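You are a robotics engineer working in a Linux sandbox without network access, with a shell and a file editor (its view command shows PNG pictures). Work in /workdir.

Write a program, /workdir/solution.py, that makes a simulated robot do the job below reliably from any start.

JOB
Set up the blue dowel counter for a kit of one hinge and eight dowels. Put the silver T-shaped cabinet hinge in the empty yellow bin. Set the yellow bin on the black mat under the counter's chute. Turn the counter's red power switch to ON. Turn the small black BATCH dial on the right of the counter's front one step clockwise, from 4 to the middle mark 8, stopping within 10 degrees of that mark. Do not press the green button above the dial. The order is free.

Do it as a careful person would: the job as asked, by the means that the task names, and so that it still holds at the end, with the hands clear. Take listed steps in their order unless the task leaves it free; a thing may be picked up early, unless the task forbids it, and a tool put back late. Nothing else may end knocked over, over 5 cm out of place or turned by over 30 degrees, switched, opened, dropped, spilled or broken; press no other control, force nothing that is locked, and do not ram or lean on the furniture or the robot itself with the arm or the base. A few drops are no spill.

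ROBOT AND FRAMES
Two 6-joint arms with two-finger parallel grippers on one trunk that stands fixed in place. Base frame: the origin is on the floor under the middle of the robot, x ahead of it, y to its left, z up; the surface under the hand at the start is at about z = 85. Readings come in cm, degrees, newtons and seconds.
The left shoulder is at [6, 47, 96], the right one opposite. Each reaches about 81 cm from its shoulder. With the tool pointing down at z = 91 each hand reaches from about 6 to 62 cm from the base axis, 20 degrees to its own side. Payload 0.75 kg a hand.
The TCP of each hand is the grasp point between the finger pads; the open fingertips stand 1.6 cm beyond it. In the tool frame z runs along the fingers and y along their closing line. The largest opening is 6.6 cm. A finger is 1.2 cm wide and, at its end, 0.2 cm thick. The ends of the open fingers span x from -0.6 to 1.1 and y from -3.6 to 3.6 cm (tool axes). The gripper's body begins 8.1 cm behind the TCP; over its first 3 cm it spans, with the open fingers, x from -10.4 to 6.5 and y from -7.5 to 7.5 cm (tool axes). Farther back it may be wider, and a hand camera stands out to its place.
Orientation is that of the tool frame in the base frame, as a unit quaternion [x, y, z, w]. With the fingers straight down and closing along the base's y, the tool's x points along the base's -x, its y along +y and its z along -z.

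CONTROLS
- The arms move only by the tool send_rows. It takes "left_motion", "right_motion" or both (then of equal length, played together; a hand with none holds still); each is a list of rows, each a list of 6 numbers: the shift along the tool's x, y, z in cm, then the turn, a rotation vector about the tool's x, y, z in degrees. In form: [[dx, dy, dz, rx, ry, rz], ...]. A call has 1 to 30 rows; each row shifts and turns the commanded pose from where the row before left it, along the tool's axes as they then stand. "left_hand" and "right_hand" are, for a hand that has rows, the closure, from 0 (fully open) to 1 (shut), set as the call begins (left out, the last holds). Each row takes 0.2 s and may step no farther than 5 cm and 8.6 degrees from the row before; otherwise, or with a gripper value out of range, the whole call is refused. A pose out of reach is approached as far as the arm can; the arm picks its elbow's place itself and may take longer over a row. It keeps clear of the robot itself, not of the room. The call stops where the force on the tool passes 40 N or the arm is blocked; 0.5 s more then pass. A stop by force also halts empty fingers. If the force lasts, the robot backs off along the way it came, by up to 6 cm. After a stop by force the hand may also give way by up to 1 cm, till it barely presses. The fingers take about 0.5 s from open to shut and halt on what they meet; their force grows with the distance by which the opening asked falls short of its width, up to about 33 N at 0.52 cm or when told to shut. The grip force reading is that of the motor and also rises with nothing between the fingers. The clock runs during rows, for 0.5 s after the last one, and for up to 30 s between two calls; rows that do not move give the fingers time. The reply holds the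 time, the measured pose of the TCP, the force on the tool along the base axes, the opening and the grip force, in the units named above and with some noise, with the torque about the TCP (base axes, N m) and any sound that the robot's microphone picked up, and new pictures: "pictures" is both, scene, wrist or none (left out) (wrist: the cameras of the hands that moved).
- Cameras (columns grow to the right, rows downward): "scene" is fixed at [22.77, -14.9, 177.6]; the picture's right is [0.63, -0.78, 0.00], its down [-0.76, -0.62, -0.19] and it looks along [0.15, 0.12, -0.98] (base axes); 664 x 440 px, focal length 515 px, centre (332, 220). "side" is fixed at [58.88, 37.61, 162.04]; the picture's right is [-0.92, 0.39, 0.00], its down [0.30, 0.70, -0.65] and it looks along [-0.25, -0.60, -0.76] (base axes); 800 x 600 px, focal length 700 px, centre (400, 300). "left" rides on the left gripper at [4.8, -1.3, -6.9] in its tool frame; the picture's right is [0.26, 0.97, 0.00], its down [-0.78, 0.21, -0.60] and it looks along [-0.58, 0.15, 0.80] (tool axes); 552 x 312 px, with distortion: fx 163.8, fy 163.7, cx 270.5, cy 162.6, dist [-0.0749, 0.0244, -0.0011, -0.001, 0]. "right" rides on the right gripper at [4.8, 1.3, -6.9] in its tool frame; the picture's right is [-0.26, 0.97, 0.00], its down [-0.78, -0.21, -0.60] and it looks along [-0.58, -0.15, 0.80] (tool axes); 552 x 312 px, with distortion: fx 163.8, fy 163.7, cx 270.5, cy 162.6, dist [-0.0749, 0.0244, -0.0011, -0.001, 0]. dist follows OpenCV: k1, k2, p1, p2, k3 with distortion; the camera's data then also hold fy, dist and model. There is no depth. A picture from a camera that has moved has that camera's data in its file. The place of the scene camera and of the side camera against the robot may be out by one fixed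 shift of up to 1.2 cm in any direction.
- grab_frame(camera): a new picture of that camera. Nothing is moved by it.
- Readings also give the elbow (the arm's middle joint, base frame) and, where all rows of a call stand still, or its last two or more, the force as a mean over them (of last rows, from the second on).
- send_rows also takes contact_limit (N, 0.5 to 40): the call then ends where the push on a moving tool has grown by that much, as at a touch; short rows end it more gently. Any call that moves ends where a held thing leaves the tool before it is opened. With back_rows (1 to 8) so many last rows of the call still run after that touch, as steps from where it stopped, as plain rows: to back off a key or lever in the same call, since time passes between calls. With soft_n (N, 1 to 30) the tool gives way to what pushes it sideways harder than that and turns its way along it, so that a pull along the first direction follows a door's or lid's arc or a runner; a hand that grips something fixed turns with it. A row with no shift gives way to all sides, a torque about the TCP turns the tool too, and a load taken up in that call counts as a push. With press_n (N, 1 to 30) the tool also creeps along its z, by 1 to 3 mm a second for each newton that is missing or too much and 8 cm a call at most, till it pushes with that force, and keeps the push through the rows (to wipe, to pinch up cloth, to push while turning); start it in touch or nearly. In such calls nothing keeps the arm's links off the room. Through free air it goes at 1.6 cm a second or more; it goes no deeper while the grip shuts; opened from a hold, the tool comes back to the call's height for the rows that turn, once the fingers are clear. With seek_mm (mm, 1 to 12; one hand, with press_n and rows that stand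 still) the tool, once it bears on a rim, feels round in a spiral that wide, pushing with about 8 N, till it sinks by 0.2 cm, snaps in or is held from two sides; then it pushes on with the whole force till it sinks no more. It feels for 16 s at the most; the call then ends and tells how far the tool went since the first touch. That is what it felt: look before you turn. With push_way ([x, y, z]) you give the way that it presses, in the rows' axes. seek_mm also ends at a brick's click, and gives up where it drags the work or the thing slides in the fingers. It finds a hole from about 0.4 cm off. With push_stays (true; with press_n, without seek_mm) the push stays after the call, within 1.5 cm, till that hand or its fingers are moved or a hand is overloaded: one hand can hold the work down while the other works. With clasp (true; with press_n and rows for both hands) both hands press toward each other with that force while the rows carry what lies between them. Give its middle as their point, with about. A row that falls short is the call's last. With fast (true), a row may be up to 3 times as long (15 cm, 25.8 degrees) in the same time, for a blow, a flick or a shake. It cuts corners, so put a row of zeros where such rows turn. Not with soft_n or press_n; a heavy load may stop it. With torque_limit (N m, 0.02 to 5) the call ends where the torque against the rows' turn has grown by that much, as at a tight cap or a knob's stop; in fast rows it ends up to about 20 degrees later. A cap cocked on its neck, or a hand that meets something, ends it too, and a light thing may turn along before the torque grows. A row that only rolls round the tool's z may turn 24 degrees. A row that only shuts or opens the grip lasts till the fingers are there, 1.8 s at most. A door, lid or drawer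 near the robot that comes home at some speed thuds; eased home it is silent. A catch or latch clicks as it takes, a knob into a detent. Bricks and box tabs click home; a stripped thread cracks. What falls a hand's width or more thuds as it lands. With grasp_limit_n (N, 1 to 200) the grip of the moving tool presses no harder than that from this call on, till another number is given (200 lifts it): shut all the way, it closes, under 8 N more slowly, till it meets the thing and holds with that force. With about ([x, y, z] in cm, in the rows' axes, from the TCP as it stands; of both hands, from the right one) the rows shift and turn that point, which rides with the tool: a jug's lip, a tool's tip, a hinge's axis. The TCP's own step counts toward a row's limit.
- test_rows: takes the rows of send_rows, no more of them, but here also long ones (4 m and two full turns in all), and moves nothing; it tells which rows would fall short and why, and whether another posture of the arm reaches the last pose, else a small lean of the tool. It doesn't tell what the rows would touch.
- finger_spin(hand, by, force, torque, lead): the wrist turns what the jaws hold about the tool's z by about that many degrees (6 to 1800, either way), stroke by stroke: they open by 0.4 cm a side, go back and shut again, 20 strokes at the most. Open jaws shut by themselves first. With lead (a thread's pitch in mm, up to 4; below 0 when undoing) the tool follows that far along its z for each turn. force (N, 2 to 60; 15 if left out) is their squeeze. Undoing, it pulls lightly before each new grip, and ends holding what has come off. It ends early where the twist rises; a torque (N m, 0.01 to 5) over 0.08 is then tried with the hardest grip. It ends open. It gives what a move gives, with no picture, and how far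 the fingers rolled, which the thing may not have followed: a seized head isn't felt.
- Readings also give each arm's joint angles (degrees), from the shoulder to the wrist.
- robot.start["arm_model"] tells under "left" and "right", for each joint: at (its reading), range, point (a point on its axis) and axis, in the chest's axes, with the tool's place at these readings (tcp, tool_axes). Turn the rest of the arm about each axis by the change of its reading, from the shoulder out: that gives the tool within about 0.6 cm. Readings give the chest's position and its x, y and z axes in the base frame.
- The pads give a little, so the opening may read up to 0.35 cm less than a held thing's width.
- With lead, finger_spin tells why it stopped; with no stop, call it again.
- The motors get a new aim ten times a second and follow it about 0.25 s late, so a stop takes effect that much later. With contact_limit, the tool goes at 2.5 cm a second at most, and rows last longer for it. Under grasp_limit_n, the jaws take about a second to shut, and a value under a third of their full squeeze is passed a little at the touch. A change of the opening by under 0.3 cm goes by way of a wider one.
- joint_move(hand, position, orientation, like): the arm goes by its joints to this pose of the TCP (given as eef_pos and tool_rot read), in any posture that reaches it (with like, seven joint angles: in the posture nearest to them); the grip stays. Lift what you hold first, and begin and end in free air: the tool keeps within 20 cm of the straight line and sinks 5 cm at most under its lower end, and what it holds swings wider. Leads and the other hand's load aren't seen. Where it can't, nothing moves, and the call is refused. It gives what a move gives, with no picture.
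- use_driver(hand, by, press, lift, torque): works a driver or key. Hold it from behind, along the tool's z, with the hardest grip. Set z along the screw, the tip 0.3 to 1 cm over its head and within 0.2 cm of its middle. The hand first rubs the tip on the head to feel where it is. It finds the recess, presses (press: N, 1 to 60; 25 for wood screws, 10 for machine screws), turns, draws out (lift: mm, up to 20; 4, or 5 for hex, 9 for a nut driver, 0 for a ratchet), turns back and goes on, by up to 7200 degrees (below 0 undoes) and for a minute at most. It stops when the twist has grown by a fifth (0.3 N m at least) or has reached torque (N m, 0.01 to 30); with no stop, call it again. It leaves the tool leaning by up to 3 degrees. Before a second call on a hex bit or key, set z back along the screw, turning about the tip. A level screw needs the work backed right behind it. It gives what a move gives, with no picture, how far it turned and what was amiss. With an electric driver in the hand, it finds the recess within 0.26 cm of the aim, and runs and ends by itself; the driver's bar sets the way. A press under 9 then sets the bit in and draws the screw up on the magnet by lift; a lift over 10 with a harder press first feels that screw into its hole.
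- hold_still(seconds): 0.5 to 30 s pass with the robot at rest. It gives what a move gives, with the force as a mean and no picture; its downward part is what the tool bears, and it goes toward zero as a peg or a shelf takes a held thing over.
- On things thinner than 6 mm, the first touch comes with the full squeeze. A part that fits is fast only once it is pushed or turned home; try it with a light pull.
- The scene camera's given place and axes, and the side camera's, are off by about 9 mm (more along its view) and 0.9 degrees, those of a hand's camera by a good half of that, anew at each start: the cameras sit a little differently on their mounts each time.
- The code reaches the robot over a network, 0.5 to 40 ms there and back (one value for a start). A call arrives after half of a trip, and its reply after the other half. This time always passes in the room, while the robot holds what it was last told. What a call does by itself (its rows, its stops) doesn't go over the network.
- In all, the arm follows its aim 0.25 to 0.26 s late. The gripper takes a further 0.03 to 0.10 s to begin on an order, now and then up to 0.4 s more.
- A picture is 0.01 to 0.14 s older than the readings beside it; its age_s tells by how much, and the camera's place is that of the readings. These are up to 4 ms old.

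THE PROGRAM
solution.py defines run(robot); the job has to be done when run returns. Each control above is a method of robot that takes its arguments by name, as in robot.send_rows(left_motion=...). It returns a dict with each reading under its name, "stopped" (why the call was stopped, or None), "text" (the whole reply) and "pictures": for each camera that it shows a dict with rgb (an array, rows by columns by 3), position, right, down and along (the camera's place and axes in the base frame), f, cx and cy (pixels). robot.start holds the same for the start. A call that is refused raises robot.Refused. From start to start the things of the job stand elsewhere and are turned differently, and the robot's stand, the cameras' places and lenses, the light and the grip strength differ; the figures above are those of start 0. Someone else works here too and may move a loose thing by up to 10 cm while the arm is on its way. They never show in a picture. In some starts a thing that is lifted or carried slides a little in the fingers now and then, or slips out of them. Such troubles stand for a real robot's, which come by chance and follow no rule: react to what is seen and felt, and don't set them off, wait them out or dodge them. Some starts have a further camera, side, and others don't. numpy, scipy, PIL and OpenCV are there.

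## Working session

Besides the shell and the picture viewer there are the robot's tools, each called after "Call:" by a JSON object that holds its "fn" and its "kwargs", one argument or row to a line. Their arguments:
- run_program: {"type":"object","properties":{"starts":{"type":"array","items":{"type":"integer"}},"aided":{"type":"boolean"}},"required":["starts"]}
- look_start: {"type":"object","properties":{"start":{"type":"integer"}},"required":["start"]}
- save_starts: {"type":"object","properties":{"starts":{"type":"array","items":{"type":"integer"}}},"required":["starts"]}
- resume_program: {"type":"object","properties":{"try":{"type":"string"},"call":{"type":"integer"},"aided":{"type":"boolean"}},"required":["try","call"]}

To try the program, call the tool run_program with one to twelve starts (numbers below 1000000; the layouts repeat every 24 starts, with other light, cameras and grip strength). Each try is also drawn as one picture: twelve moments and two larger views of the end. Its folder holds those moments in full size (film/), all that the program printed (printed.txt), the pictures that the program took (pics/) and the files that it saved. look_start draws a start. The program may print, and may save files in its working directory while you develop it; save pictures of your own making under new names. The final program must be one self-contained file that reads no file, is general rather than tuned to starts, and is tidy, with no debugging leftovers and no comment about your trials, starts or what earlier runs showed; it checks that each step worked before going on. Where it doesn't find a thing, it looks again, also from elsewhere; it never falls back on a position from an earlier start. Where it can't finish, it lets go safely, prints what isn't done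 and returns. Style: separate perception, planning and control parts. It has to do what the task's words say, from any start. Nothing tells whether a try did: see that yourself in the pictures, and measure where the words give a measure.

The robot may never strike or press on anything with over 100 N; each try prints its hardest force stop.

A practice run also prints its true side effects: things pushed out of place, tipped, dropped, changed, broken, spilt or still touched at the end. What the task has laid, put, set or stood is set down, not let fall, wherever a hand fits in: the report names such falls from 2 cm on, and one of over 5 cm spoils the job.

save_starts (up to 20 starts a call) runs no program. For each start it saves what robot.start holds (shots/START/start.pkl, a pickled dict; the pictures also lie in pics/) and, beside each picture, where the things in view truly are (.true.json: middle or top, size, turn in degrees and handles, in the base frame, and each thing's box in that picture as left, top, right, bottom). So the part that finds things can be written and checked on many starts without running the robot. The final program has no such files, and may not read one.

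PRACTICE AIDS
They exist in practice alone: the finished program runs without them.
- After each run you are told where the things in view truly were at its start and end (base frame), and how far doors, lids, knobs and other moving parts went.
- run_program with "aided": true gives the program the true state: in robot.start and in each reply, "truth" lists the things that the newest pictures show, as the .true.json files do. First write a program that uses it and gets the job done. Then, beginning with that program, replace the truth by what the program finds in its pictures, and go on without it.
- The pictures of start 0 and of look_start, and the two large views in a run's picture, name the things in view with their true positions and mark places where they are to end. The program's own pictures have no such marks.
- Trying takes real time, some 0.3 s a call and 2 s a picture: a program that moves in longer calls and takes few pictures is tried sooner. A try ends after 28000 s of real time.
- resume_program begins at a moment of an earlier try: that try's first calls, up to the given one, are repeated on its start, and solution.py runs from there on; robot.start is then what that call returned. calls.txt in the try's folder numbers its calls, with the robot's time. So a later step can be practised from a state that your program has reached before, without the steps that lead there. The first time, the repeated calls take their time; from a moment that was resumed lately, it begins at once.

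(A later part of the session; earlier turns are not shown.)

View /tmp/slips.png

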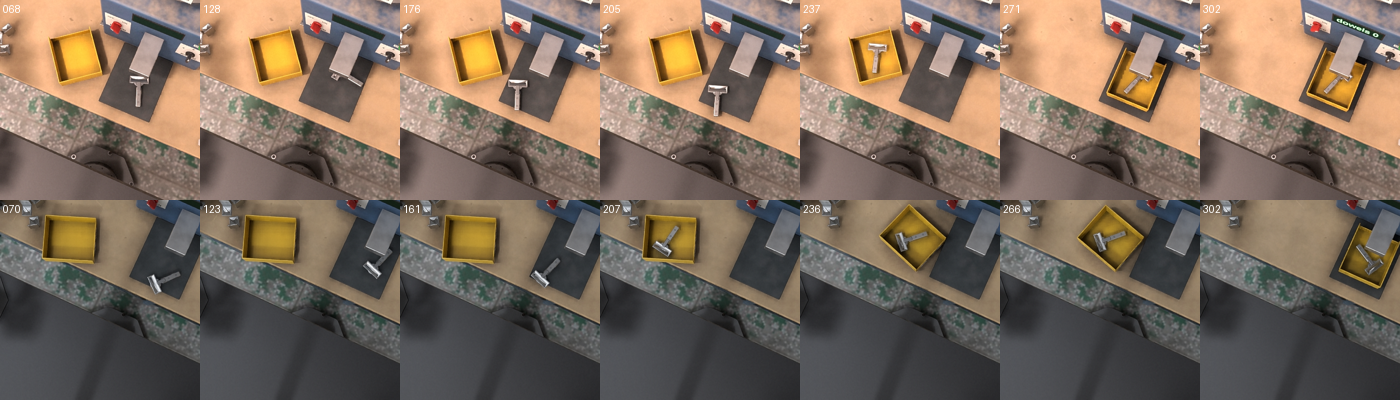

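Call:
{"fn": "run_program", "kwargs": {
  "starts": [4800,4801,4802,4803,4804,4805,4806,4807,4808,4809,4810,4811]
}}

```text
start 4800: the program ran to its end; ended at 290 s after 231 calls; force stops 0; side effects: none; picture: runs/023_start4800/film.png
truly, at the start (base frame, cm): cup hinge middle [42.6, -9.1, 86.5], turned -48.0 degrees; counting bin middle [44.9, 9.3, 87.5], turned 80.0 degrees; dowel counter mat top [44.8, -15.0, 85.8], turned -90.0 degrees; dowel counter power switch middle [54.5, -3.5, 99.0], turned to 0.0 degrees (shut 0.0, open 90.0); dowel counter batch dial middle [54.5, -26.5, 99.0], turned to 0.0 degrees (shut 0.0, open 120.0); dowel counter count button middle [54.8, -28.0, 107.5], slid to -0.0 (shut 0.0, open 0.5); cup hinge cup middle [39.0, -5.2, 86.5], turned to -0.0 degrees (shut 0.0, open 100.0); angle bracket middle [37.2, 30.0, 86.8], turned -147.0 degrees; angle bracket middle [44.2, 32.3, 86.8], turned -115.0 degrees; angle bracket middle [39.9, 34.1, 86.8], turned 25.0 degrees; kit a bag middle [41.8, -47.0, 85.2]
truly, at the end (base frame, cm): cup hinge middle [47.0, -14.8, 86.9], turned -1.0 degrees; counting bin middle [44.9, -15.2, 88.3], turned 89.0 degrees; dowel counter mat top [44.8, -15.0, 85.8], turned -90.0 degrees; dowel counter power switch middle [54.5, -3.5, 99.0], turned to 90.0 degrees (shut 0.0, open 90.0); dowel counter batch dial middle [54.5, -26.5, 99.0], turned to 60.4 degrees (shut 0.0, open 120.0); kit a bag middle [41.8, -47.0, 85.2]; scale pan middle [55.8, 60.0, 94.6], slid to -0.0 (shut -0.3, open 1.4); angle bracket middle [39.9, 34.1, 86.8], turned 25.0 degrees; dowel counter count button middle [54.8, -28.0, 107.5], slid to -0.0 (shut 0.0, open 0.5); angle bracket middle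 [37.2, 30.0, 86.8], turned -147.0 degrees; sealer arm middle [57.8, -78.8, 102.6], turned to -0.0 degrees (shut 0.0, open 24.0); angle bracket middle [44.2, 32.3, 86.8], turned -115.0 degrees
truly, parts that move: dowel counter power switch turns from 0 (shut) to 90 (open) degrees: 0 at the start, 0 to 90 on the way, 90 at the end; dowel counter batch dial turns from 0 (shut) to 120 (open) degrees: 0 at the start, 0 to 60.4 on the way, 60.4 at the end; dowel counter count button slides from 0 (shut) to 5 (open) mm: -0 at the start, -0 to -0 on the way, -0 at the end; cup hinge cup turns from 0 (shut) to 100 (open) degrees: -0 at the start, -0 to 0.3 on the way, 0.1 at the end; counting scale article dial turns from 0 (shut) to 120 (open) degrees: 0 at the start, 0 to 0 on the way, 0 at the end; counting scale tare button slides from 0 (shut) to 5 (open) mm: -0 at the start, -0 to -0 on the way, -0 at the end; scale pan slides from -3 (shut) to 14 (open) mm: -0 at the start, -0 to -0 on the way, -0 at the end; sealer arm turns from 0 (shut) to 24 (open) degrees: -0 at the start, -0 to -0 on the way, -0 at the end
Done: turn the batch dial to 8
Done: put the hinge in the bin
Done: set the bin on the mat
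Done: turn the power switch on

start 4801: the program ran to its end; ended at 287 s after 226 calls; force stops 0; side effects: none; picture: runs/023_start4801/film.png
truly, at the start (base frame, cm): cup hinge middle [44.3, -10.0, 86.5], turned -32.0 degrees; counting bin middle [43.9, 20.5, 87.5], turned -102.0 degrees; dowel counter mat top [44.8, -5.0, 85.8], turned -90.0 degrees; dowel counter power switch middle [54.5, 6.5, 99.0], turned to 0.0 degrees (shut 0.0, open 90.0); dowel counter batch dial middle [54.5, -16.5, 99.0], turned to 0.0 degrees (shut 0.0, open 120.0); cup hinge cup middle [39.8, -7.3, 86.5], turned to -0.0 degrees (shut 0.0, open 100.0); dowel counter count button middle [54.8, -18.0, 107.5], slid to -0.0 (shut 0.0, open 0.5); angle bracket middle [37.2, 40.0, 86.8], turned -147.0 degrees; angle bracket middle [44.2, 42.3, 86.8], turned -115.0 degrees; angle bracket middle [39.9, 44.1, 86.8], turned 25.0 degrees; kit a bag middle [41.8, -37.0, 85.2]
truly, at the end (base frame, cm): cup hinge middle [46.7, -4.7, 86.9], turned 1.0 degrees; counting bin middle [44.9, -4.9, 88.3], turned -89.0 degrees; dowel counter mat top [44.8, -5.0, 85.8], turned -90.0 degrees; dowel counter power switch middle [54.5, 6.5, 99.0], turned to 89.5 degrees (shut 0.0, open 90.0); dowel counter batch dial middle [54.5, -16.5, 99.0], turned to 60.3 degrees (shut 0.0, open 120.0); counting scale article dial middle [38.6, 61.0, 93.8], turned to 0.0 degrees (shut 0.0, open 120.0); angle bracket middle [39.9, 44.1, 86.8], turned 25.0 degrees; angle bracket middle [37.2, 40.0, 86.8], turned -147.0 degrees; counting scale tare button middle [38.8, 80.0, 93.5], slid to -0.0 (shut 0.0, open 0.5); sealer arm middle [57.8, -68.8, 102.6], turned to -0.0 degrees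 (shut 0.0, open 24.0); angle bracket middle [44.2, 42.3, 86.8], turned -115.0 degrees; scale pan middle [55.8, 70.0, 94.6], slid to -0.0 (shut -0.3, open 1.4); kit a bag middle [41.8, -37.0, 85.2]
truly, parts that move: dowel counter power switch turns from 0 (shut) to 90 (open) degrees: 0 at the start, 0 to 89.5 on the way, 89.5 at the end; dowel counter batch dial turns from 0 (shut) to 120 (open) degrees: 0 at the start, 0 to 60.3 on the way, 60.3 at the end; cup hinge cup turns from 0 (shut) to 100 (open) degrees: -0 at the start, -0 to 0.1 on the way, 0 at the end; dowel counter count button slides from 0 (shut) to 5 (open) mm: -0 at the start, -0 to -0 on the way, -0 at the end; counting scale article dial turns from 0 (shut) to 120 (open) degrees: 0 at the start, 0 to 0 on the way, 0 at the end; counting scale tare button slides from 0 (shut) to 5 (open) mm: -0 at the start, -0 to -0 on the way, -0 at the end; scale pan slides from -3 (shut) to 14 (open) mm: -0 at the start, -0 to -0 on the way, -0 at the end; sealer arm turns from 0 (shut) to 24 (open) degrees: -0 at the start, -0 to -0 on the way, -0 at the end
Done: turn the batch dial to 8
Done: put the hinge in the bin
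Done: set the bin on the mat
Done: turn the power switch on

start 4802: the program ran to its end; ended at 290 s after 221 calls; force stops 0; side effects: none; picture: runs/023_start4802/film.png
truly, at the start (base frame, cm): cup hinge middle [42.8, -14.2, 86.5], turned 120.0 degrees; counting bin middle [43.2, 3.0, 87.5], turned 37.0 degrees; dowel counter mat top [44.8, -20.0, 85.8], turned -90.0 degrees; dowel counter power switch middle [54.5, -8.5, 99.0], turned to 0.0 degrees (shut 0.0, open 90.0); dowel counter batch dial middle [54.5, -31.5, 99.0], turned to 0.0 degrees (shut 0.0, open 120.0); dowel counter count button middle [54.8, -33.0, 107.5], slid to -0.0 (shut 0.0, open 0.5); cup hinge cup middle [45.5, -18.8, 86.5], turned to -0.0 degrees (shut 0.0, open 100.0); angle bracket middle [37.2, 25.0, 86.8], turned -147.0 degrees; angle bracket middle [44.2, 27.3, 86.8], turned -115.0 degrees; angle bracket middle [39.9, 29.1, 86.8], turned 25.0 degrees; kit a bag middle [41.8, -52.0, 85.2]; counting scale article dial middle [38.6, 46.0, 93.8], turned to 0.0 degrees (shut 0.0, open 120.0)
truly, at the end (base frame, cm): cup hinge middle [44.0, -22.3, 86.9], turned -101.0 degrees; counting bin middle [44.7, -20.3, 88.3], turned 89.0 degrees; dowel counter mat top [44.8, -20.0, 85.8], turned -90.0 degrees; dowel counter power switch middle [54.5, -8.5, 99.0], turned to 90.0 degrees (shut 0.0, open 90.0); dowel counter batch dial middle [54.5, -31.5, 99.0], turned to 59.9 degrees (shut 0.0, open 120.0); kit a bag middle [41.8, -52.0, 85.2]; dowel counter count button middle [54.8, -33.0, 107.5], slid to -0.0 (shut 0.0, open 0.5); angle bracket middle [39.9, 29.1, 86.8], turned 25.0 degrees; sealer arm middle [57.8, -83.8, 102.6], turned to -0.0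 degrees (shut 0.0, open 24.0); angle bracket middle [37.2, 25.0, 86.8], turned -147.0 degrees; angle bracket middle [44.2, 27.3, 86.8], turned -115.0 degrees
truly, parts that move: dowel counter power switch turns from 0 (shut) to 90 (open) degrees: 0 at the start, 0 to 90 on the way, 90 at the end; dowel counter batch dial turns from 0 (shut) to 120 (open) degrees: 0 at the start, 0 to 59.9 on the way, 59.9 at the end; dowel counter count button slides from 0 (shut) to 5 (open) mm: -0 at the start, -0 to -0 on the way, -0 at the end; cup hinge cup turns from 0 (shut) to 100 (open) degrees: -0 at the start, -0 to -0 on the way, 0 at the end; counting scale article dial turns from 0 (shut) to 120 (open) degrees: 0 at the start, 0 to 0 on the way, 0 at the end; counting scale tare button slides from 0 (shut) to 5 (open) mm: -0 at the start, -0 to -0 on the way, -0 at the end; scale pan slides from -3 (shut) to 14 (open) mm: -0 at the start, -0 to -0 on the way, -0 at the end; sealer arm turns from 0 (shut) to 24 (open) degrees: -0 at the start, -0 to -0 on the way, -0 at the end
Done: turn the batch dial to 8
Done: put the hinge in the bin
Done: set the bin on the mat
Done: turn the power switch on

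start 4803: the program ran to its end; ended at 392 s after 280 calls; force stops 0; side effects: none; picture: runs/023_start4803/film.png
truly, at the start (base frame, cm): cup hinge middle [42.3, -4.6, 86.5], turned -115.0 degrees; counting bin middle [47.8, 19.7, 87.5], turned 1.0 degrees; dowel counter mat top [44.8, -5.0, 85.8], turned -90.0 degrees; dowel counter power switch middle [54.5, 6.5, 99.0], turned to 0.0 degrees (shut 0.0, open 90.0); dowel counter batch dial middle [54.5, -16.5, 99.0], turned to 0.0 degrees (shut 0.0, open 120.0); dowel counter count button middle [54.8, -18.0, 107.5], slid to -0.0 (shut 0.0, open 0.5); cup hinge cup middle [44.5, 0.2, 86.5], turned to -0.0 degrees (shut 0.0, open 100.0); kit a bag middle [41.8, -37.0, 85.2]; angle bracket middle [37.2, 40.0, 86.8], turned -147.0 degrees; angle bracket middle [44.2, 42.3, 86.8], turned -115.0 degrees; angle bracket middle [39.9, 44.1, 86.8], turned 25.0 degrees; kit b bag middle [62.8, -37.0, 85.2]
truly, at the end (base frame, cm): cup hinge middle [46.2, -5.3, 86.9], turned -18.0 degrees; counting bin middle [45.0, -5.0, 88.3], turned 90.0 degrees; dowel counter mat top [44.8, -5.0, 85.8], turned -90.0 degrees; dowel counter power switch middle [54.5, 6.5, 99.0], turned to 90.0 degrees (shut 0.0, open 90.0); dowel counter batch dial middle [54.5, -16.5, 99.0], turned to 59.6 degrees (shut 0.0, open 120.0); counting scale article dial middle [38.6, 61.0, 93.8], turned to 0.0 degrees (shut 0.0, open 120.0); angle bracket middle [39.9, 44.1, 86.8], turned 25.0 degrees; angle bracket middle [37.2, 40.0, 86.8], turned -147.0 degrees; sealer arm middle [57.8, -68.8, 102.6], turned to -0.0 degrees (shut 0.0, open 24.0); angle bracket middle [44.2, 42.3, 86.8], turned -115.0 degrees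; scale pan middle [55.8, 70.0, 94.6], slid to -0.0 (shut -0.3, open 1.4); kit a bag middle [41.8, -37.0, 85.2]
truly, parts that move: dowel counter power switch turns from 0 (shut) to 90 (open) degrees: 0 at the start, 0 to 90 on the way, 90 at the end; dowel counter batch dial turns from 0 (shut) to 120 (open) degrees: 0 at the start, 0 to 59.6 on the way, 59.6 at the end; dowel counter count button slides from 0 (shut) to 5 (open) mm: -0 at the start, -0 to -0 on the way, -0 at the end; cup hinge cup turns from 0 (shut) to 100 (open) degrees: -0 at the start, -0 to 0.1 on the way, 0 at the end; counting scale article dial turns from 0 (shut) to 120 (open) degrees: 0 at the start, 0 to 0 on the way, 0 at the end; counting scale tare button slides from 0 (shut) to 5 (open) mm: -0 at the start, -0 to -0 on the way, -0 at the end; scale pan slides from -3 (shut) to 14 (open) mm: -0 at the start, -0 to -0 on the way, -0 at the end; sealer arm turns from 0 (shut) to 24 (open) degrees: -0 at the start, -0 to -0 on the way, -0 at the end
Setback: the left arm stopped: stopped in row 9 (left hand): the held thing left the tool; the commanded pose is now the measured one.
Setback: the left arm stopped: stopped in row 10 (left hand): the held thing left the tool; the commanded pose is now the measured one.
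Done: turn the batch dial to 8
Done: put the hinge in the bin
Done: set the bin on the mat
Done: turn the power switch on

start 4804: the program ran to its end; ended at 232 s after 180 calls; force stops 0; side effects: none; picture: runs/023_start4804/film.png
truly, at the start (base frame, cm): cup hinge middle [42.2, -5.0, 86.5], turned -175.0 degrees; counting bin middle [44.1, 24.0, 87.5], turned -84.0 degrees; dowel counter mat top [49.8, 0.0, 85.8], turned -90.0 degrees; dowel counter power switch middle [59.5, 11.5, 99.0], turned to 0.0 degrees (shut 0.0, open 90.0); dowel counter batch dial middle [59.5, -11.5, 99.0], turned to 0.0 degrees (shut 0.0, open 120.0); cup hinge cup middle [47.5, -4.5, 86.5], turned to -0.0 degrees (shut 0.0, open 100.0); dowel counter count button middle [59.8, -13.0, 107.5], slid to -0.0 (shut 0.0, open 0.5); angle bracket middle [42.2, 45.0, 86.8], turned -147.0 degrees; kit a bag middle [46.8, -32.0, 85.2]; angle bracket middle [49.2, 47.3, 86.8], turned -115.0 degrees; angle bracket middle [44.9, 49.1, 86.8], turned 25.0 degrees
truly, at the end (base frame, cm): cup hinge middle [47.5, -0.4, 86.9], turned -180.0 degrees; counting bin middle [49.8, -0.4, 88.3], turned -90.0 degrees; dowel counter mat top [49.8, 0.0, 85.8], turned -90.0 degrees; dowel counter power switch middle [59.5, 11.5, 99.0], turned to 90.0 degrees (shut 0.0, open 90.0); dowel counter batch dial middle [59.5, -11.5, 99.0], turned to 60.0 degrees (shut 0.0, open 120.0); counting scale article dial middle [43.6, 66.0, 93.8], turned to 0.0 degrees (shut 0.0, open 120.0); angle bracket middle [42.2, 45.0, 86.8], turned -147.0 degrees; angle bracket middle [44.9, 49.1, 86.8], turned 25.0 degrees; angle bracket middle [49.2, 47.3, 86.8], turned -115.0 degrees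; sealer arm middle [62.8, -63.8, 102.6], turned to -0.0 degrees (shut 0.0, open 24.0); counting scale tare button middle [43.8, 85.0, 93.5], slid to -0.0 (shut 0.0, open 0.5); kit a bag middle [46.8, -32.0, 85.2]; scale pan middle [60.8, 75.0, 94.6], slid to -0.0 (shut -0.3, open 1.4)
truly, parts that move: dowel counter power switch turns from 0 (shut) to 90 (open) degrees: 0 at the start, 0 to 90 on the way, 90 at the end; dowel counter batch dial turns from 0 (shut) to 120 (open) degrees: 0 at the start, 0 to 60 on the way, 60 at the end; cup hinge cup turns from 0 (shut) to 100 (open) degrees: -0 at the start, -0 to -0 on the way, 0 at the end; dowel counter count button slides from 0 (shut) to 5 (open) mm: -0 at the start, -0 to -0 on the way, -0 at the end; counting scale article dial turns from 0 (shut) to 120 (open) degrees: 0 at the start, 0 to 0 on the way, 0 at the end; counting scale tare button slides from 0 (shut) to 5 (open) mm: -0 at the start, -0 to -0 on the way, -0 at the end; scale pan slides from -3 (shut) to 14 (open) mm: -0 at the start, -0 to -0 on the way, -0 at the end; sealer arm turns from 0 (shut) to 24 (open) degrees: -0 at the start, -0 to -0 on the way, -0 at the end
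Done: turn the batch dial to 8
Done: put the hinge in the bin
Done: set the bin on the mat
Done: turn the power switch on

start 4805: the program ran to its end; ended at 307 s after 217 calls; force stops 0; side effects: none; picture: runs/023_start4805/film.png
truly, at the start (base frame, cm): cup hinge middle [38.3, -0.2, 86.5], turned -120.0 degrees; counting bin middle [54.4, 25.1, 87.5], turned -149.0 degrees; dowel counter mat top [44.8, -5.0, 85.8], turned -90.0 degrees; dowel counter power switch middle [54.5, 6.5, 99.0], turned to 0.0 degrees (shut 0.0, open 90.0); dowel counter batch dial middle [54.5, -16.5, 99.0], turned to 0.0 degrees (shut 0.0, open 120.0); cup hinge cup middle [41.0, 4.4, 86.5], turned to -0.0 degrees (shut 0.0, open 100.0); dowel counter count button middle [54.8, -18.0, 107.5], slid to -0.0 (shut 0.0, open 0.5); angle bracket middle [37.2, 40.0, 86.8], turned -147.0 degrees; kit a bag middle [41.8, -37.0, 85.2]; angle bracket middle [44.2, 42.3, 86.8], turned -115.0 degrees; angle bracket middle [39.9, 44.1, 86.8], turned 25.0 degrees
truly, at the end (base frame, cm): cup hinge middle [44.1, -6.9, 86.9], turned -100.0 degrees; counting bin middle [44.4, -5.0, 88.3], turned -90.0 degrees; dowel counter mat top [44.8, -5.0, 85.8], turned -90.0 degrees; dowel counter power switch middle [54.5, 6.5, 99.0], turned to 89.3 degrees (shut 0.0, open 90.0); dowel counter batch dial middle [54.5, -16.5, 99.0], turned to 59.6 degrees (shut 0.0, open 120.0); counting scale article dial middle [38.6, 61.0, 93.8], turned to 0.0 degrees (shut 0.0, open 120.0); angle bracket middle [39.9, 44.1, 86.8], turned 25.0 degrees; angle bracket middle [37.2, 40.0, 86.8], turned -147.0 degrees; sealer arm middle [57.8, -68.8, 102.6], turned to -0.0 degrees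 (shut 0.0, open 24.0); angle bracket middle [44.2, 42.3, 86.8], turned -115.0 degrees; scale pan middle [55.8, 70.0, 94.6], slid to -0.0 (shut -0.3, open 1.4); kit a bag middle [41.8, -37.0, 85.2]
truly, parts that move: dowel counter power switch turns from 0 (shut) to 90 (open) degrees: 0 at the start, 0 to 89.3 on the way, 89.3 at the end; dowel counter batch dial turns from 0 (shut) to 120 (open) degrees: 0 at the start, 0 to 59.6 on the way, 59.6 at the end; cup hinge cup turns from 0 (shut) to 100 (open) degrees: -0 at the start, -0 to -0 on the way, 0 at the end; dowel counter count button slides from 0 (shut) to 5 (open) mm: -0 at the start, -0 to -0 on the way, -0 at the end; counting scale article dial turns from 0 (shut) to 120 (open) degrees: 0 at the start, 0 to 0 on the way, 0 at the end; scale pan slides from -3 (shut) to 14 (open) mm: -0 at the start, -0 to -0 on the way, -0 at the end; sealer arm turns from 0 (shut) to 24 (open) degrees: -0 at the start, -0 to -0 on the way, -0 at the end; counting scale tare button slides from 0 (shut) to 5 (open) mm: -0 at the start, -0 to -0 on the way, -0 at the end
Done: turn the batch dial to 8
Done: put the hinge in the bin
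Done: set the bin on the mat
Done: turn the power switch on

start 4806: the program ran to its end; ended at 425 s after 267 calls; force stops 0; side effects: none; picture: runs/023_start4806/film.png
truly, at the start (base frame, cm): cup hinge middle [50.7, -14.3, 86.5], turned 177.0 degrees; counting bin middle [47.9, 9.8, 87.5], turned -30.0 degrees; dowel counter mat top [54.8, -15.0, 85.8], turned -90.0 degrees; dowel counter power switch middle [64.5, -3.5, 99.0], turned to 0.0 degrees (shut 0.0, open 90.0); dowel counter batch dial middle [64.5, -26.5, 99.0], turned to 0.0 degrees (shut 0.0, open 120.0); cup hinge cup middle [56.0, -14.6, 86.5], turned to -0.0 degrees (shut 0.0, open 100.0); angle bracket middle [47.2, 30.0, 86.8], turned -147.0 degrees; dowel counter count button middle [64.8, -28.0, 107.5], slid to -0.0 (shut 0.0, open 0.5); angle bracket middle [49.9, 34.1, 86.8], turned 25.0 degrees; angle bracket middle [54.2, 32.3, 86.8], turned -115.0 degrees; kit a bag middle [51.8, -47.0, 85.2]
truly, at the end (base frame, cm): cup hinge middle [52.9, -15.9, 86.9], turned -158.0 degrees; counting bin middle [54.3, -15.1, 88.3], turned -90.0 degrees; dowel counter mat top [54.8, -15.0, 85.8], turned -90.0 degrees; dowel counter power switch middle [64.5, -3.5, 99.0], turned to 90.0 degrees (shut 0.0, open 90.0); dowel counter batch dial middle [64.5, -26.5, 99.0], turned to 59.4 degrees (shut 0.0, open 120.0); kit a bag middle [51.8, -47.0, 85.2]; angle bracket middle [49.9, 34.1, 86.8], turned 25.0 degrees; angle bracket middle [47.2, 30.0, 86.8], turned -147.0 degrees
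truly, parts that move: dowel counter power switch turns from 0 (shut) to 90 (open) degrees: 0 at the start, 0 to 90 on the way, 90 at the end; dowel counter batch dial turns from 0 (shut) to 120 (open) degrees: 0 at the start, 0 to 59.4 on the way, 59.4 at the end; cup hinge cup turns from 0 (shut) to 100 (open) degrees: -0 at the start, -0 to -0 on the way, 0 at the end; dowel counter count button slides from 0 (shut) to 5 (open) mm: -0 at the start, -0 to -0 on the way, -0 at the end; scale pan slides from -3 (shut) to 14 (open) mm: -0 at the start, -0 to -0 on the way, -0 at the end; sealer arm turns from 0 (shut) to 24 (open) degrees: -0 at the start, -0 to -0 on the way, -0 at the end; counting scale article dial turns from 0 (shut) to 120 (open) degrees: 0 at the start, 0 to 0 on the way, 0 at the end; counting scale tare button slides from 0 (shut) to 5 (open) mm: -0 at the start, -0 to -0 on the way, -0 at the end
Done: turn the batch dial to 8
Done: put the hinge in the bin
Done: set the bin on the mat
Done: turn the power switch on

start 4807: the program ran to its end; ended at 279 s after 217 calls; force stops 0; side effects: none; picture: runs/023_start4807/film.png
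truly, at the start (base frame, cm): cup hinge middle [36.8, -13.6, 86.5], turned 146.0 degrees; counting bin middle [42.4, 13.9, 87.5], turned -56.0 degrees; dowel counter mat top [44.8, -15.0, 85.8], turned -90.0 degrees; dowel counter power switch middle [54.5, -3.5, 99.0], turned to 0.0 degrees (shut 0.0, open 90.0); dowel counter batch dial middle [54.5, -26.5, 99.0], turned to 0.0 degrees (shut 0.0, open 120.0); dowel counter count button middle [54.8, -28.0, 107.5], slid to -0.0 (shut 0.0, open 0.5); cup hinge cup middle [41.2, -16.5, 86.5], turned to -0.0 degrees (shut 0.0, open 100.0); angle bracket middle [37.2, 30.0, 86.8], turned -147.0 degrees; angle bracket middle [44.2, 32.3, 86.8], turned -115.0 degrees; angle bracket middle [39.9, 34.1, 86.8], turned 25.0 degrees; kit a bag middle [41.8, -47.0, 85.2]
truly, at the end (base frame, cm): cup hinge middle [42.5, -15.1, 87.0], turned -178.0 degrees; counting bin middle [44.6, -15.1, 88.3], turned -90.0 degrees; dowel counter mat top [44.8, -15.0, 85.8], turned -90.0 degrees; dowel counter power switch middle [54.5, -3.5, 99.0], turned to 90.0 degrees (shut 0.0, open 90.0); dowel counter batch dial middle [54.5, -26.5, 99.0], turned to 60.1 degrees (shut 0.0, open 120.0); counting scale article dial middle [38.6, 51.0, 93.8], turned to 0.0 degrees (shut 0.0, open 120.0); counting scale tare button middle [38.8, 70.0, 93.5], slid to -0.0 (shut 0.0, open 0.5); kit a bag middle [41.8, -47.0, 85.2]; scale pan middle [55.8, 60.0, 94.6], slid to -0.0 (shut -0.3, open 1.4); angle bracket middle [39.9, 34.1, 86.8], turned 25.0 degrees; dowel counter count button middle [54.8, -28.0, 107.5], slid to -0.0 (shut 0.0, open 0.5); sealer arm middle [57.8, -78.8, 102.6], turned to -0.0 degrees (shut 0.0, open 24.0); angle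 bracket middle [37.2, 30.0, 86.8], turned -147.0 degrees; angle bracket middle [44.2, 32.3, 86.8], turned -115.0 degrees
truly, parts that move: dowel counter power switch turns from 0 (shut) to 90 (open) degrees: 0 at the start, 0 to 90 on the way, 90 at the end; dowel counter batch dial turns from 0 (shut) to 120 (open) degrees: 0 at the start, 0 to 60.1 on the way, 60.1 at the end; dowel counter count button slides from 0 (shut) to 5 (open) mm: -0 at the start, -0 to -0 on the way, -0 at the end; cup hinge cup turns from 0 (shut) to 100 (open) degrees: -0 at the start, -0 to 0.9 on the way, 0.7 at the end; counting scale article dial turns from 0 (shut) to 120 (open) degrees: 0 at the start, 0 to 0 on the way, 0 at the end; counting scale tare button slides from 0 (shut) to 5 (open) mm: -0 at the start, -0 to -0 on the way, -0 at the end; scale pan slides from -3 (shut) to 14 (open) mm: -0 at the start, -0 to -0 on the way, -0 at the end; sealer arm turns from 0 (shut) to 24 (open) degrees: -0 at the start, -0 to -0 on the way, -0 at the end
Setback: the right arm stopped: stopped in row 9 (right hand): the held thing left the tool; the commanded pose is now the measured one.
Done: turn the batch dial to 8
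Done: put the hinge in the bin
Done: set the bin on the mat
Done: turn the power switch on

start 4808: the program ran to its end; ended at 245 s after 177 calls; force stops 0; side effects: none; picture: runs/023_start4808/film.png
truly, at the start (base frame, cm): cup hinge middle [45.0, 5.0, 86.5], turned -169.0 degrees; counting bin middle [54.6, 26.3, 87.5], turned -169.0 degrees; dowel counter mat top [49.8, 0.0, 85.8], turned -90.0 degrees; dowel counter power switch middle [59.5, 11.5, 99.0], turned to 0.0 degrees (shut 0.0, open 90.0); dowel counter batch dial middle [59.5, -11.5, 99.0], turned to 0.0 degrees (shut 0.0, open 120.0); dowel counter count button middle [59.8, -13.0, 107.5], slid to -0.0 (shut 0.0, open 0.5); cup hinge cup middle [50.2, 6.0, 86.5], turned to -0.0 degrees (shut 0.0, open 100.0); angle bracket middle [42.2, 45.0, 86.8], turned -147.0 degrees; kit a bag middle [46.8, -32.0, 85.2]; angle bracket middle [49.2, 47.3, 86.8], turned -115.0 degrees; angle bracket middle [44.9, 49.1, 86.8], turned 25.0 degrees
truly, at the end (base frame, cm): cup hinge middle [49.4, -1.9, 86.9], turned -100.0 degrees; counting bin middle [49.5, -0.1, 88.3], turned -89.0 degrees; dowel counter mat top [49.8, 0.0, 85.8], turned -90.0 degrees; dowel counter power switch middle [59.5, 11.5, 99.0], turned to 89.9 degrees (shut 0.0, open 90.0); dowel counter batch dial middle [59.5, -11.5, 99.0], turned to 60.4 degrees (shut 0.0, open 120.0); angle bracket middle [42.2, 45.0, 86.8], turned -147.0 degrees; angle bracket middle [44.9, 49.1, 86.8], turned 25.0 degrees; angle bracket middle [49.2, 47.3, 86.8], turned -115.0 degrees; sealer arm middle [62.8, -63.8, 102.6], turned to -0.0 degrees (shut 0.0, open 24.0); kit a bag middle [46.8, -32.0, 85.2]
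truly, parts that move: dowel counter power switch turns from 0 (shut) to 90 (open) degrees: 0 at the start, 0 to 89.9 on the way, 89.9 at the end; dowel counter batch dial turns from 0 (shut) to 120 (open) degrees: 0 at the start, 0 to 60.4 on the way, 60.4 at the end; dowel counter count button slides from 0 (shut) to 5 (open) mm: -0 at the start, -0 to -0 on the way, -0 at the end; cup hinge cup turns from 0 (shut) to 100 (open) degrees: -0 at the start, -0 to -0 on the way, 0 at the end; scale pan slides from -3 (shut) to 14 (open) mm: -0 at the start, -0 to -0 on the way, -0 at the end; sealer arm turns from 0 (shut) to 24 (open) degrees: -0 at the start, -0 to -0 on the way, -0 at the end; counting scale article dial turns from 0 (shut) to 120 (open) degrees: 0 at the start, 0 to 0 on the way, 0 at the end; counting scale tare button slides from 0 (shut) to 5 (open) mm: -0 at the start, -0 to -0 on the way, -0 at the end
Done: turn the batch dial to 8
Done: put the hinge in the bin
Done: set the bin on the mat
Done: turn the power switch on

start 4809: the program ran to its end; ended at 234 s after 184 calls; force stops 0; side effects: none; picture: runs/023_start4809/film.png
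truly, at the start (base frame, cm): cup hinge middle [39.8, -9.5, 86.5], turned -18.0 degrees; counting bin middle [40.8, 13.6, 87.5], turned 89.0 degrees; dowel counter mat top [44.8, -5.0, 85.8], turned -90.0 degrees; dowel counter power switch middle [54.5, 6.5, 99.0], turned to 0.0 degrees (shut 0.0, open 90.0); dowel counter batch dial middle [54.5, -16.5, 99.0], turned to 0.0 degrees (shut 0.0, open 120.0); dowel counter count button middle [54.8, -18.0, 107.5], slid to -0.0 (shut 0.0, open 0.5); cup hinge cup middle [34.8, -7.8, 86.5], turned to -0.0 degrees (shut 0.0, open 100.0); kit a bag middle [41.8, -37.0, 85.2]; angle bracket middle [37.2, 40.0, 86.8], turned -147.0 degrees; angle bracket middle [44.2, 42.3, 86.8], turned -115.0 degrees; angle bracket middle [39.9, 44.1, 86.8], turned 25.0 degrees
truly, at the end (base frame, cm): cup hinge middle [46.8, -4.9, 86.9], turned 1.0 degrees; counting bin middle [44.6, -5.0, 88.3], turned 91.0 degrees; dowel counter mat top [44.8, -5.0, 85.8], turned -90.0 degrees; dowel counter power switch middle [54.5, 6.5, 99.0], turned to 89.8 degrees (shut 0.0, open 90.0); dowel counter batch dial middle [54.5, -16.5, 99.0], turned to 59.6 degrees (shut 0.0, open 120.0); counting scale article dial middle [38.6, 61.0, 93.8], turned to 0.0 degrees (shut 0.0, open 120.0); angle bracket middle [39.9, 44.1, 86.8], turned 25.0 degrees; angle bracket middle [37.2, 40.0, 86.8], turned -147.0 degrees; counting scale tare button middle [38.8, 80.0, 93.5], slid to -0.0 (shut 0.0, open 0.5); sealer arm middle [57.8, -68.8, 102.6], turned to -0.0 degrees (shut 0.0, open 24.0); angle bracket middle [44.2, 42.3, 86.8], turned -115.0 degrees; scale pan middle [55.8, 70.0, 94.6], slid to -0.0 (shut -0.3, open 1.4); kit a bag middle [41.8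, -37.0, 85.2]
truly, parts that move: dowel counter power switch turns from 0 (shut) to 90 (open) degrees: 0 at the start, 0 to 89.8 on the way, 89.8 at the end; dowel counter batch dial turns from 0 (shut) to 120 (open) degrees: 0 at the start, 0 to 59.6 on the way, 59.6 at the end; dowel counter count button slides from 0 (shut) to 5 (open) mm: -0 at the start, -0 to -0 on the way, -0 at the end; cup hinge cup turns from 0 (shut) to 100 (open) degrees: -0 at the start, -0 to -0 on the way, 0 at the end; counting scale article dial turns from 0 (shut) to 120 (open) degrees: 0 at the start, 0 to 0 on the way, 0 at the end; counting scale tare button slides from 0 (shut) to 5 (open) mm: -0 at the start, -0 to -0 on the way, -0 at the end; scale pan slides from -3 (shut) to 14 (open) mm: -0 at the start, -0 to -0 on the way, -0 at the end; sealer arm turns from 0 (shut) to 24 (open) degrees: -0 at the start, -0 to -0 on the way, -0 at the end
Done: turn the batch dial to 8
Done: put the hinge in the bin
Done: set the bin on the mat
Done: turn the power switch on

start 4810: the program ran to its end; ended at 231 s after 184 calls; force stops 0; side effects: none; picture: runs/023_start4810/film.png
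truly, at the start (base frame, cm): cup hinge middle [47.7, 4.7, 86.5], turned -39.0 degrees; counting bin middle [47.1, 22.5, 87.5], turned 20.0 degrees; dowel counter mat top [49.8, 0.0, 85.8], turned -90.0 degrees; dowel counter power switch middle [59.4, 11.5, 99.0], turned to 0.0 degrees (shut 0.0, open 90.0); dowel counter batch dial middle [59.5, -11.5, 99.0], turned to 0.0 degrees (shut 0.0, open 120.0); cup hinge cup middle [43.6, 8.1, 86.5], turned to -0.0 degrees (shut 0.0, open 100.0); dowel counter count button middle [59.8, -13.0, 107.5], slid to -0.0 (shut 0.0, open 0.5); angle bracket middle [42.1, 45.0, 86.8], turned -147.0 degrees; kit a bag middle [46.8, -32.0, 85.2]; angle bracket middle [49.2, 47.3, 86.8], turned -115.0 degrees; angle bracket middle [44.9, 49.1, 86.8], turned 25.0 degrees
truly, at the end (base frame, cm): cup hinge middle [50.1, 2.2, 86.9], turned 81.0 degrees; counting bin middle [49.8, 0.1, 88.3], turned 91.0 degrees; dowel counter mat top [49.8, 0.0, 85.8], turned -90.0 degrees; dowel counter power switch middle [59.4, 11.5, 99.0], turned to 89.6 degrees (shut 0.0, open 90.0); dowel counter batch dial middle [59.5, -11.5, 99.0], turned to 59.5 degrees (shut 0.0, open 120.0); counting scale article dial middle [43.6, 66.0, 93.8], turned to 0.0 degrees (shut 0.0, open 120.0); angle bracket middle [42.1, 45.0, 86.8], turned -147.0 degrees; angle bracket middle [44.9, 49.1, 86.8], turned 25.0 degrees; angle bracket middle [49.2, 47.3, 86.8], turned -115.0 degrees; sealer arm middle [62.8, -63.8, 102.6], turned to -0.0 degrees (shut 0.0, open 24.0); counting scale tare button middle [43.8, 85.0, 93.5], slid to -0.0 (shut 0.0, open 0.5); scale pan middle [60.8, 75.0, 94.6], slid to -0.0 (shut -0.3, open 1.4); kit a bag middle [46.8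, -32.0, 85.2]
truly, parts that move: dowel counter power switch turns from 0 (shut) to 90 (open) degrees: 0 at the start, 0 to 89.6 on the way, 89.6 at the end; dowel counter batch dial turns from 0 (shut) to 120 (open) degrees: 0 at the start, 0 to 59.5 on the way, 59.5 at the end; cup hinge cup turns from 0 (shut) to 100 (open) degrees: -0 at the start, -0 to -0 on the way, 0 at the end; dowel counter count button slides from 0 (shut) to 5 (open) mm: -0 at the start, -0 to -0 on the way, -0 at the end; counting scale article dial turns from 0 (shut) to 120 (open) degrees: 0 at the start, 0 to 0 on the way, 0 at the end; counting scale tare button slides from 0 (shut) to 5 (open) mm: -0 at the start, -0 to -0 on the way, -0 at the end; scale pan slides from -3 (shut) to 14 (open) mm: -0 at the start, -0 to -0 on the way, -0 at the end; sealer arm turns from 0 (shut) to 24 (open) degrees: -0 at the start, -0 to -0 on the way, -0 at the end
Done: turn the batch dial to 8
Done: put the hinge in the bin
Done: set the bin on the mat
Done: turn the power switch on

start 4811: the program ran to its end; ended at 235 s after 169 calls; force stops 0; side effects: none; picture: runs/023_start4811/film.png
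truly, at the start (base frame, cm): cup hinge middle [37.5, 8.2, 86.5], turned 50.0 degrees; counting bin middle [45.1, 26.0, 87.5], turned -110.0 degrees; dowel counter mat top [44.8, 5.0, 85.8], turned -90.0 degrees; dowel counter power switch middle [54.5, 16.5, 99.0], turned to 0.0 degrees (shut 0.0, open 90.0); dowel counter batch dial middle [54.5, -6.5, 99.0], turned to 0.0 degrees (shut 0.0, open 120.0); cup hinge cup middle [34.1, 4.1, 86.5], turned to -0.0 degrees (shut 0.0, open 100.0); dowel counter count button middle [54.8, -8.0, 107.5], slid to -0.0 (shut 0.0, open 0.5); kit a bag middle [41.8, -27.0, 85.2]; angle bracket middle [37.2, 50.0, 86.8], turned -147.0 degrees; angle bracket middle [44.2, 52.3, 86.8], turned -115.0 degrees
truly, at the end (base frame, cm): cup hinge middle [46.5, 5.4, 86.9], turned 21.0 degrees; counting bin middle [44.7, 5.0, 88.3], turned -90.0 degrees; dowel counter mat top [44.8, 5.0, 85.8], turned -90.0 degrees; dowel counter power switch middle [54.5, 16.5, 99.0], turned to 90.0 degrees (shut 0.0, open 90.0); dowel counter batch dial middle [54.5, -6.5, 99.0], turned to 60.0 degrees (shut 0.0, open 120.0); angle bracket middle [37.2, 50.0, 86.8], turned -147.0 degrees; angle bracket middle [39.9, 54.1, 86.8], turned 25.0 degrees; sealer arm middle [57.8, -58.8, 102.6], turned to -0.0 degrees (shut 0.0, open 24.0); angle bracket middle [44.2, 52.3, 86.8], turned -115.0 degrees; kit a bag middle [41.8, -27.0, 85.2]
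truly, parts that move: dowel counter power switch turns from 0 (shut) to 90 (open) degrees: 0 at the start, 0 to 90 on the way, 90 at the end; dowel counter batch dial turns from 0 (shut) to 120 (open) degrees: 0 at the start, 0 to 60 on the way, 60 at the end; cup hinge cup turns from 0 (shut) to 100 (open) degrees: -0 at the start, -0 to -0 on the way, 0 at the end; dowel counter count button slides from 0 (shut) to 5 (open) mm: -0 at the start, -0 to -0 on the way, -0 at the end; counting scale article dial turns from 0 (shut) to 120 (open) degrees: 0 at the start, 0 to 0 on the way, 0 at the end; scale pan slides from -3 (shut) to 14 (open) mm: -0 at the start, -0 to -0 on the way, -0 at the end; counting scale tare button slides from 0 (shut) to 5 (open) mm: -0 at the start, -0 to -0 on the way, -0 at the end; sealer arm turns from 0 (shut) to 24 (open) degrees: -0 at the start, -0 to -0 on the way, -0 at the end
Done: turn the batch dial to 8
Done: put the hinge in the bin
Done: set the bin on the mat
Done: turn the power switch on
```

```bash
cd /workdir; cmp solution.py runs/023_start4811/solution.py && cmp solution.py runs/022_start1212/solution.py && echo "same as tested"; grep -c -i -E "truth|devlog|debug|open\(|imwrite|pickle" solution.py; grep -c "left the tool" runs/022*/printed.txt runs/023*/printed.txt | grep -v ":0"
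```

```text
same as tested
0
runs/022_start1216/printed.txt:1
runs/022_start1221/printed.txt:2
runs/023_start4803/printed.txt:2
runs/023_start4807/printed.txt:1
```

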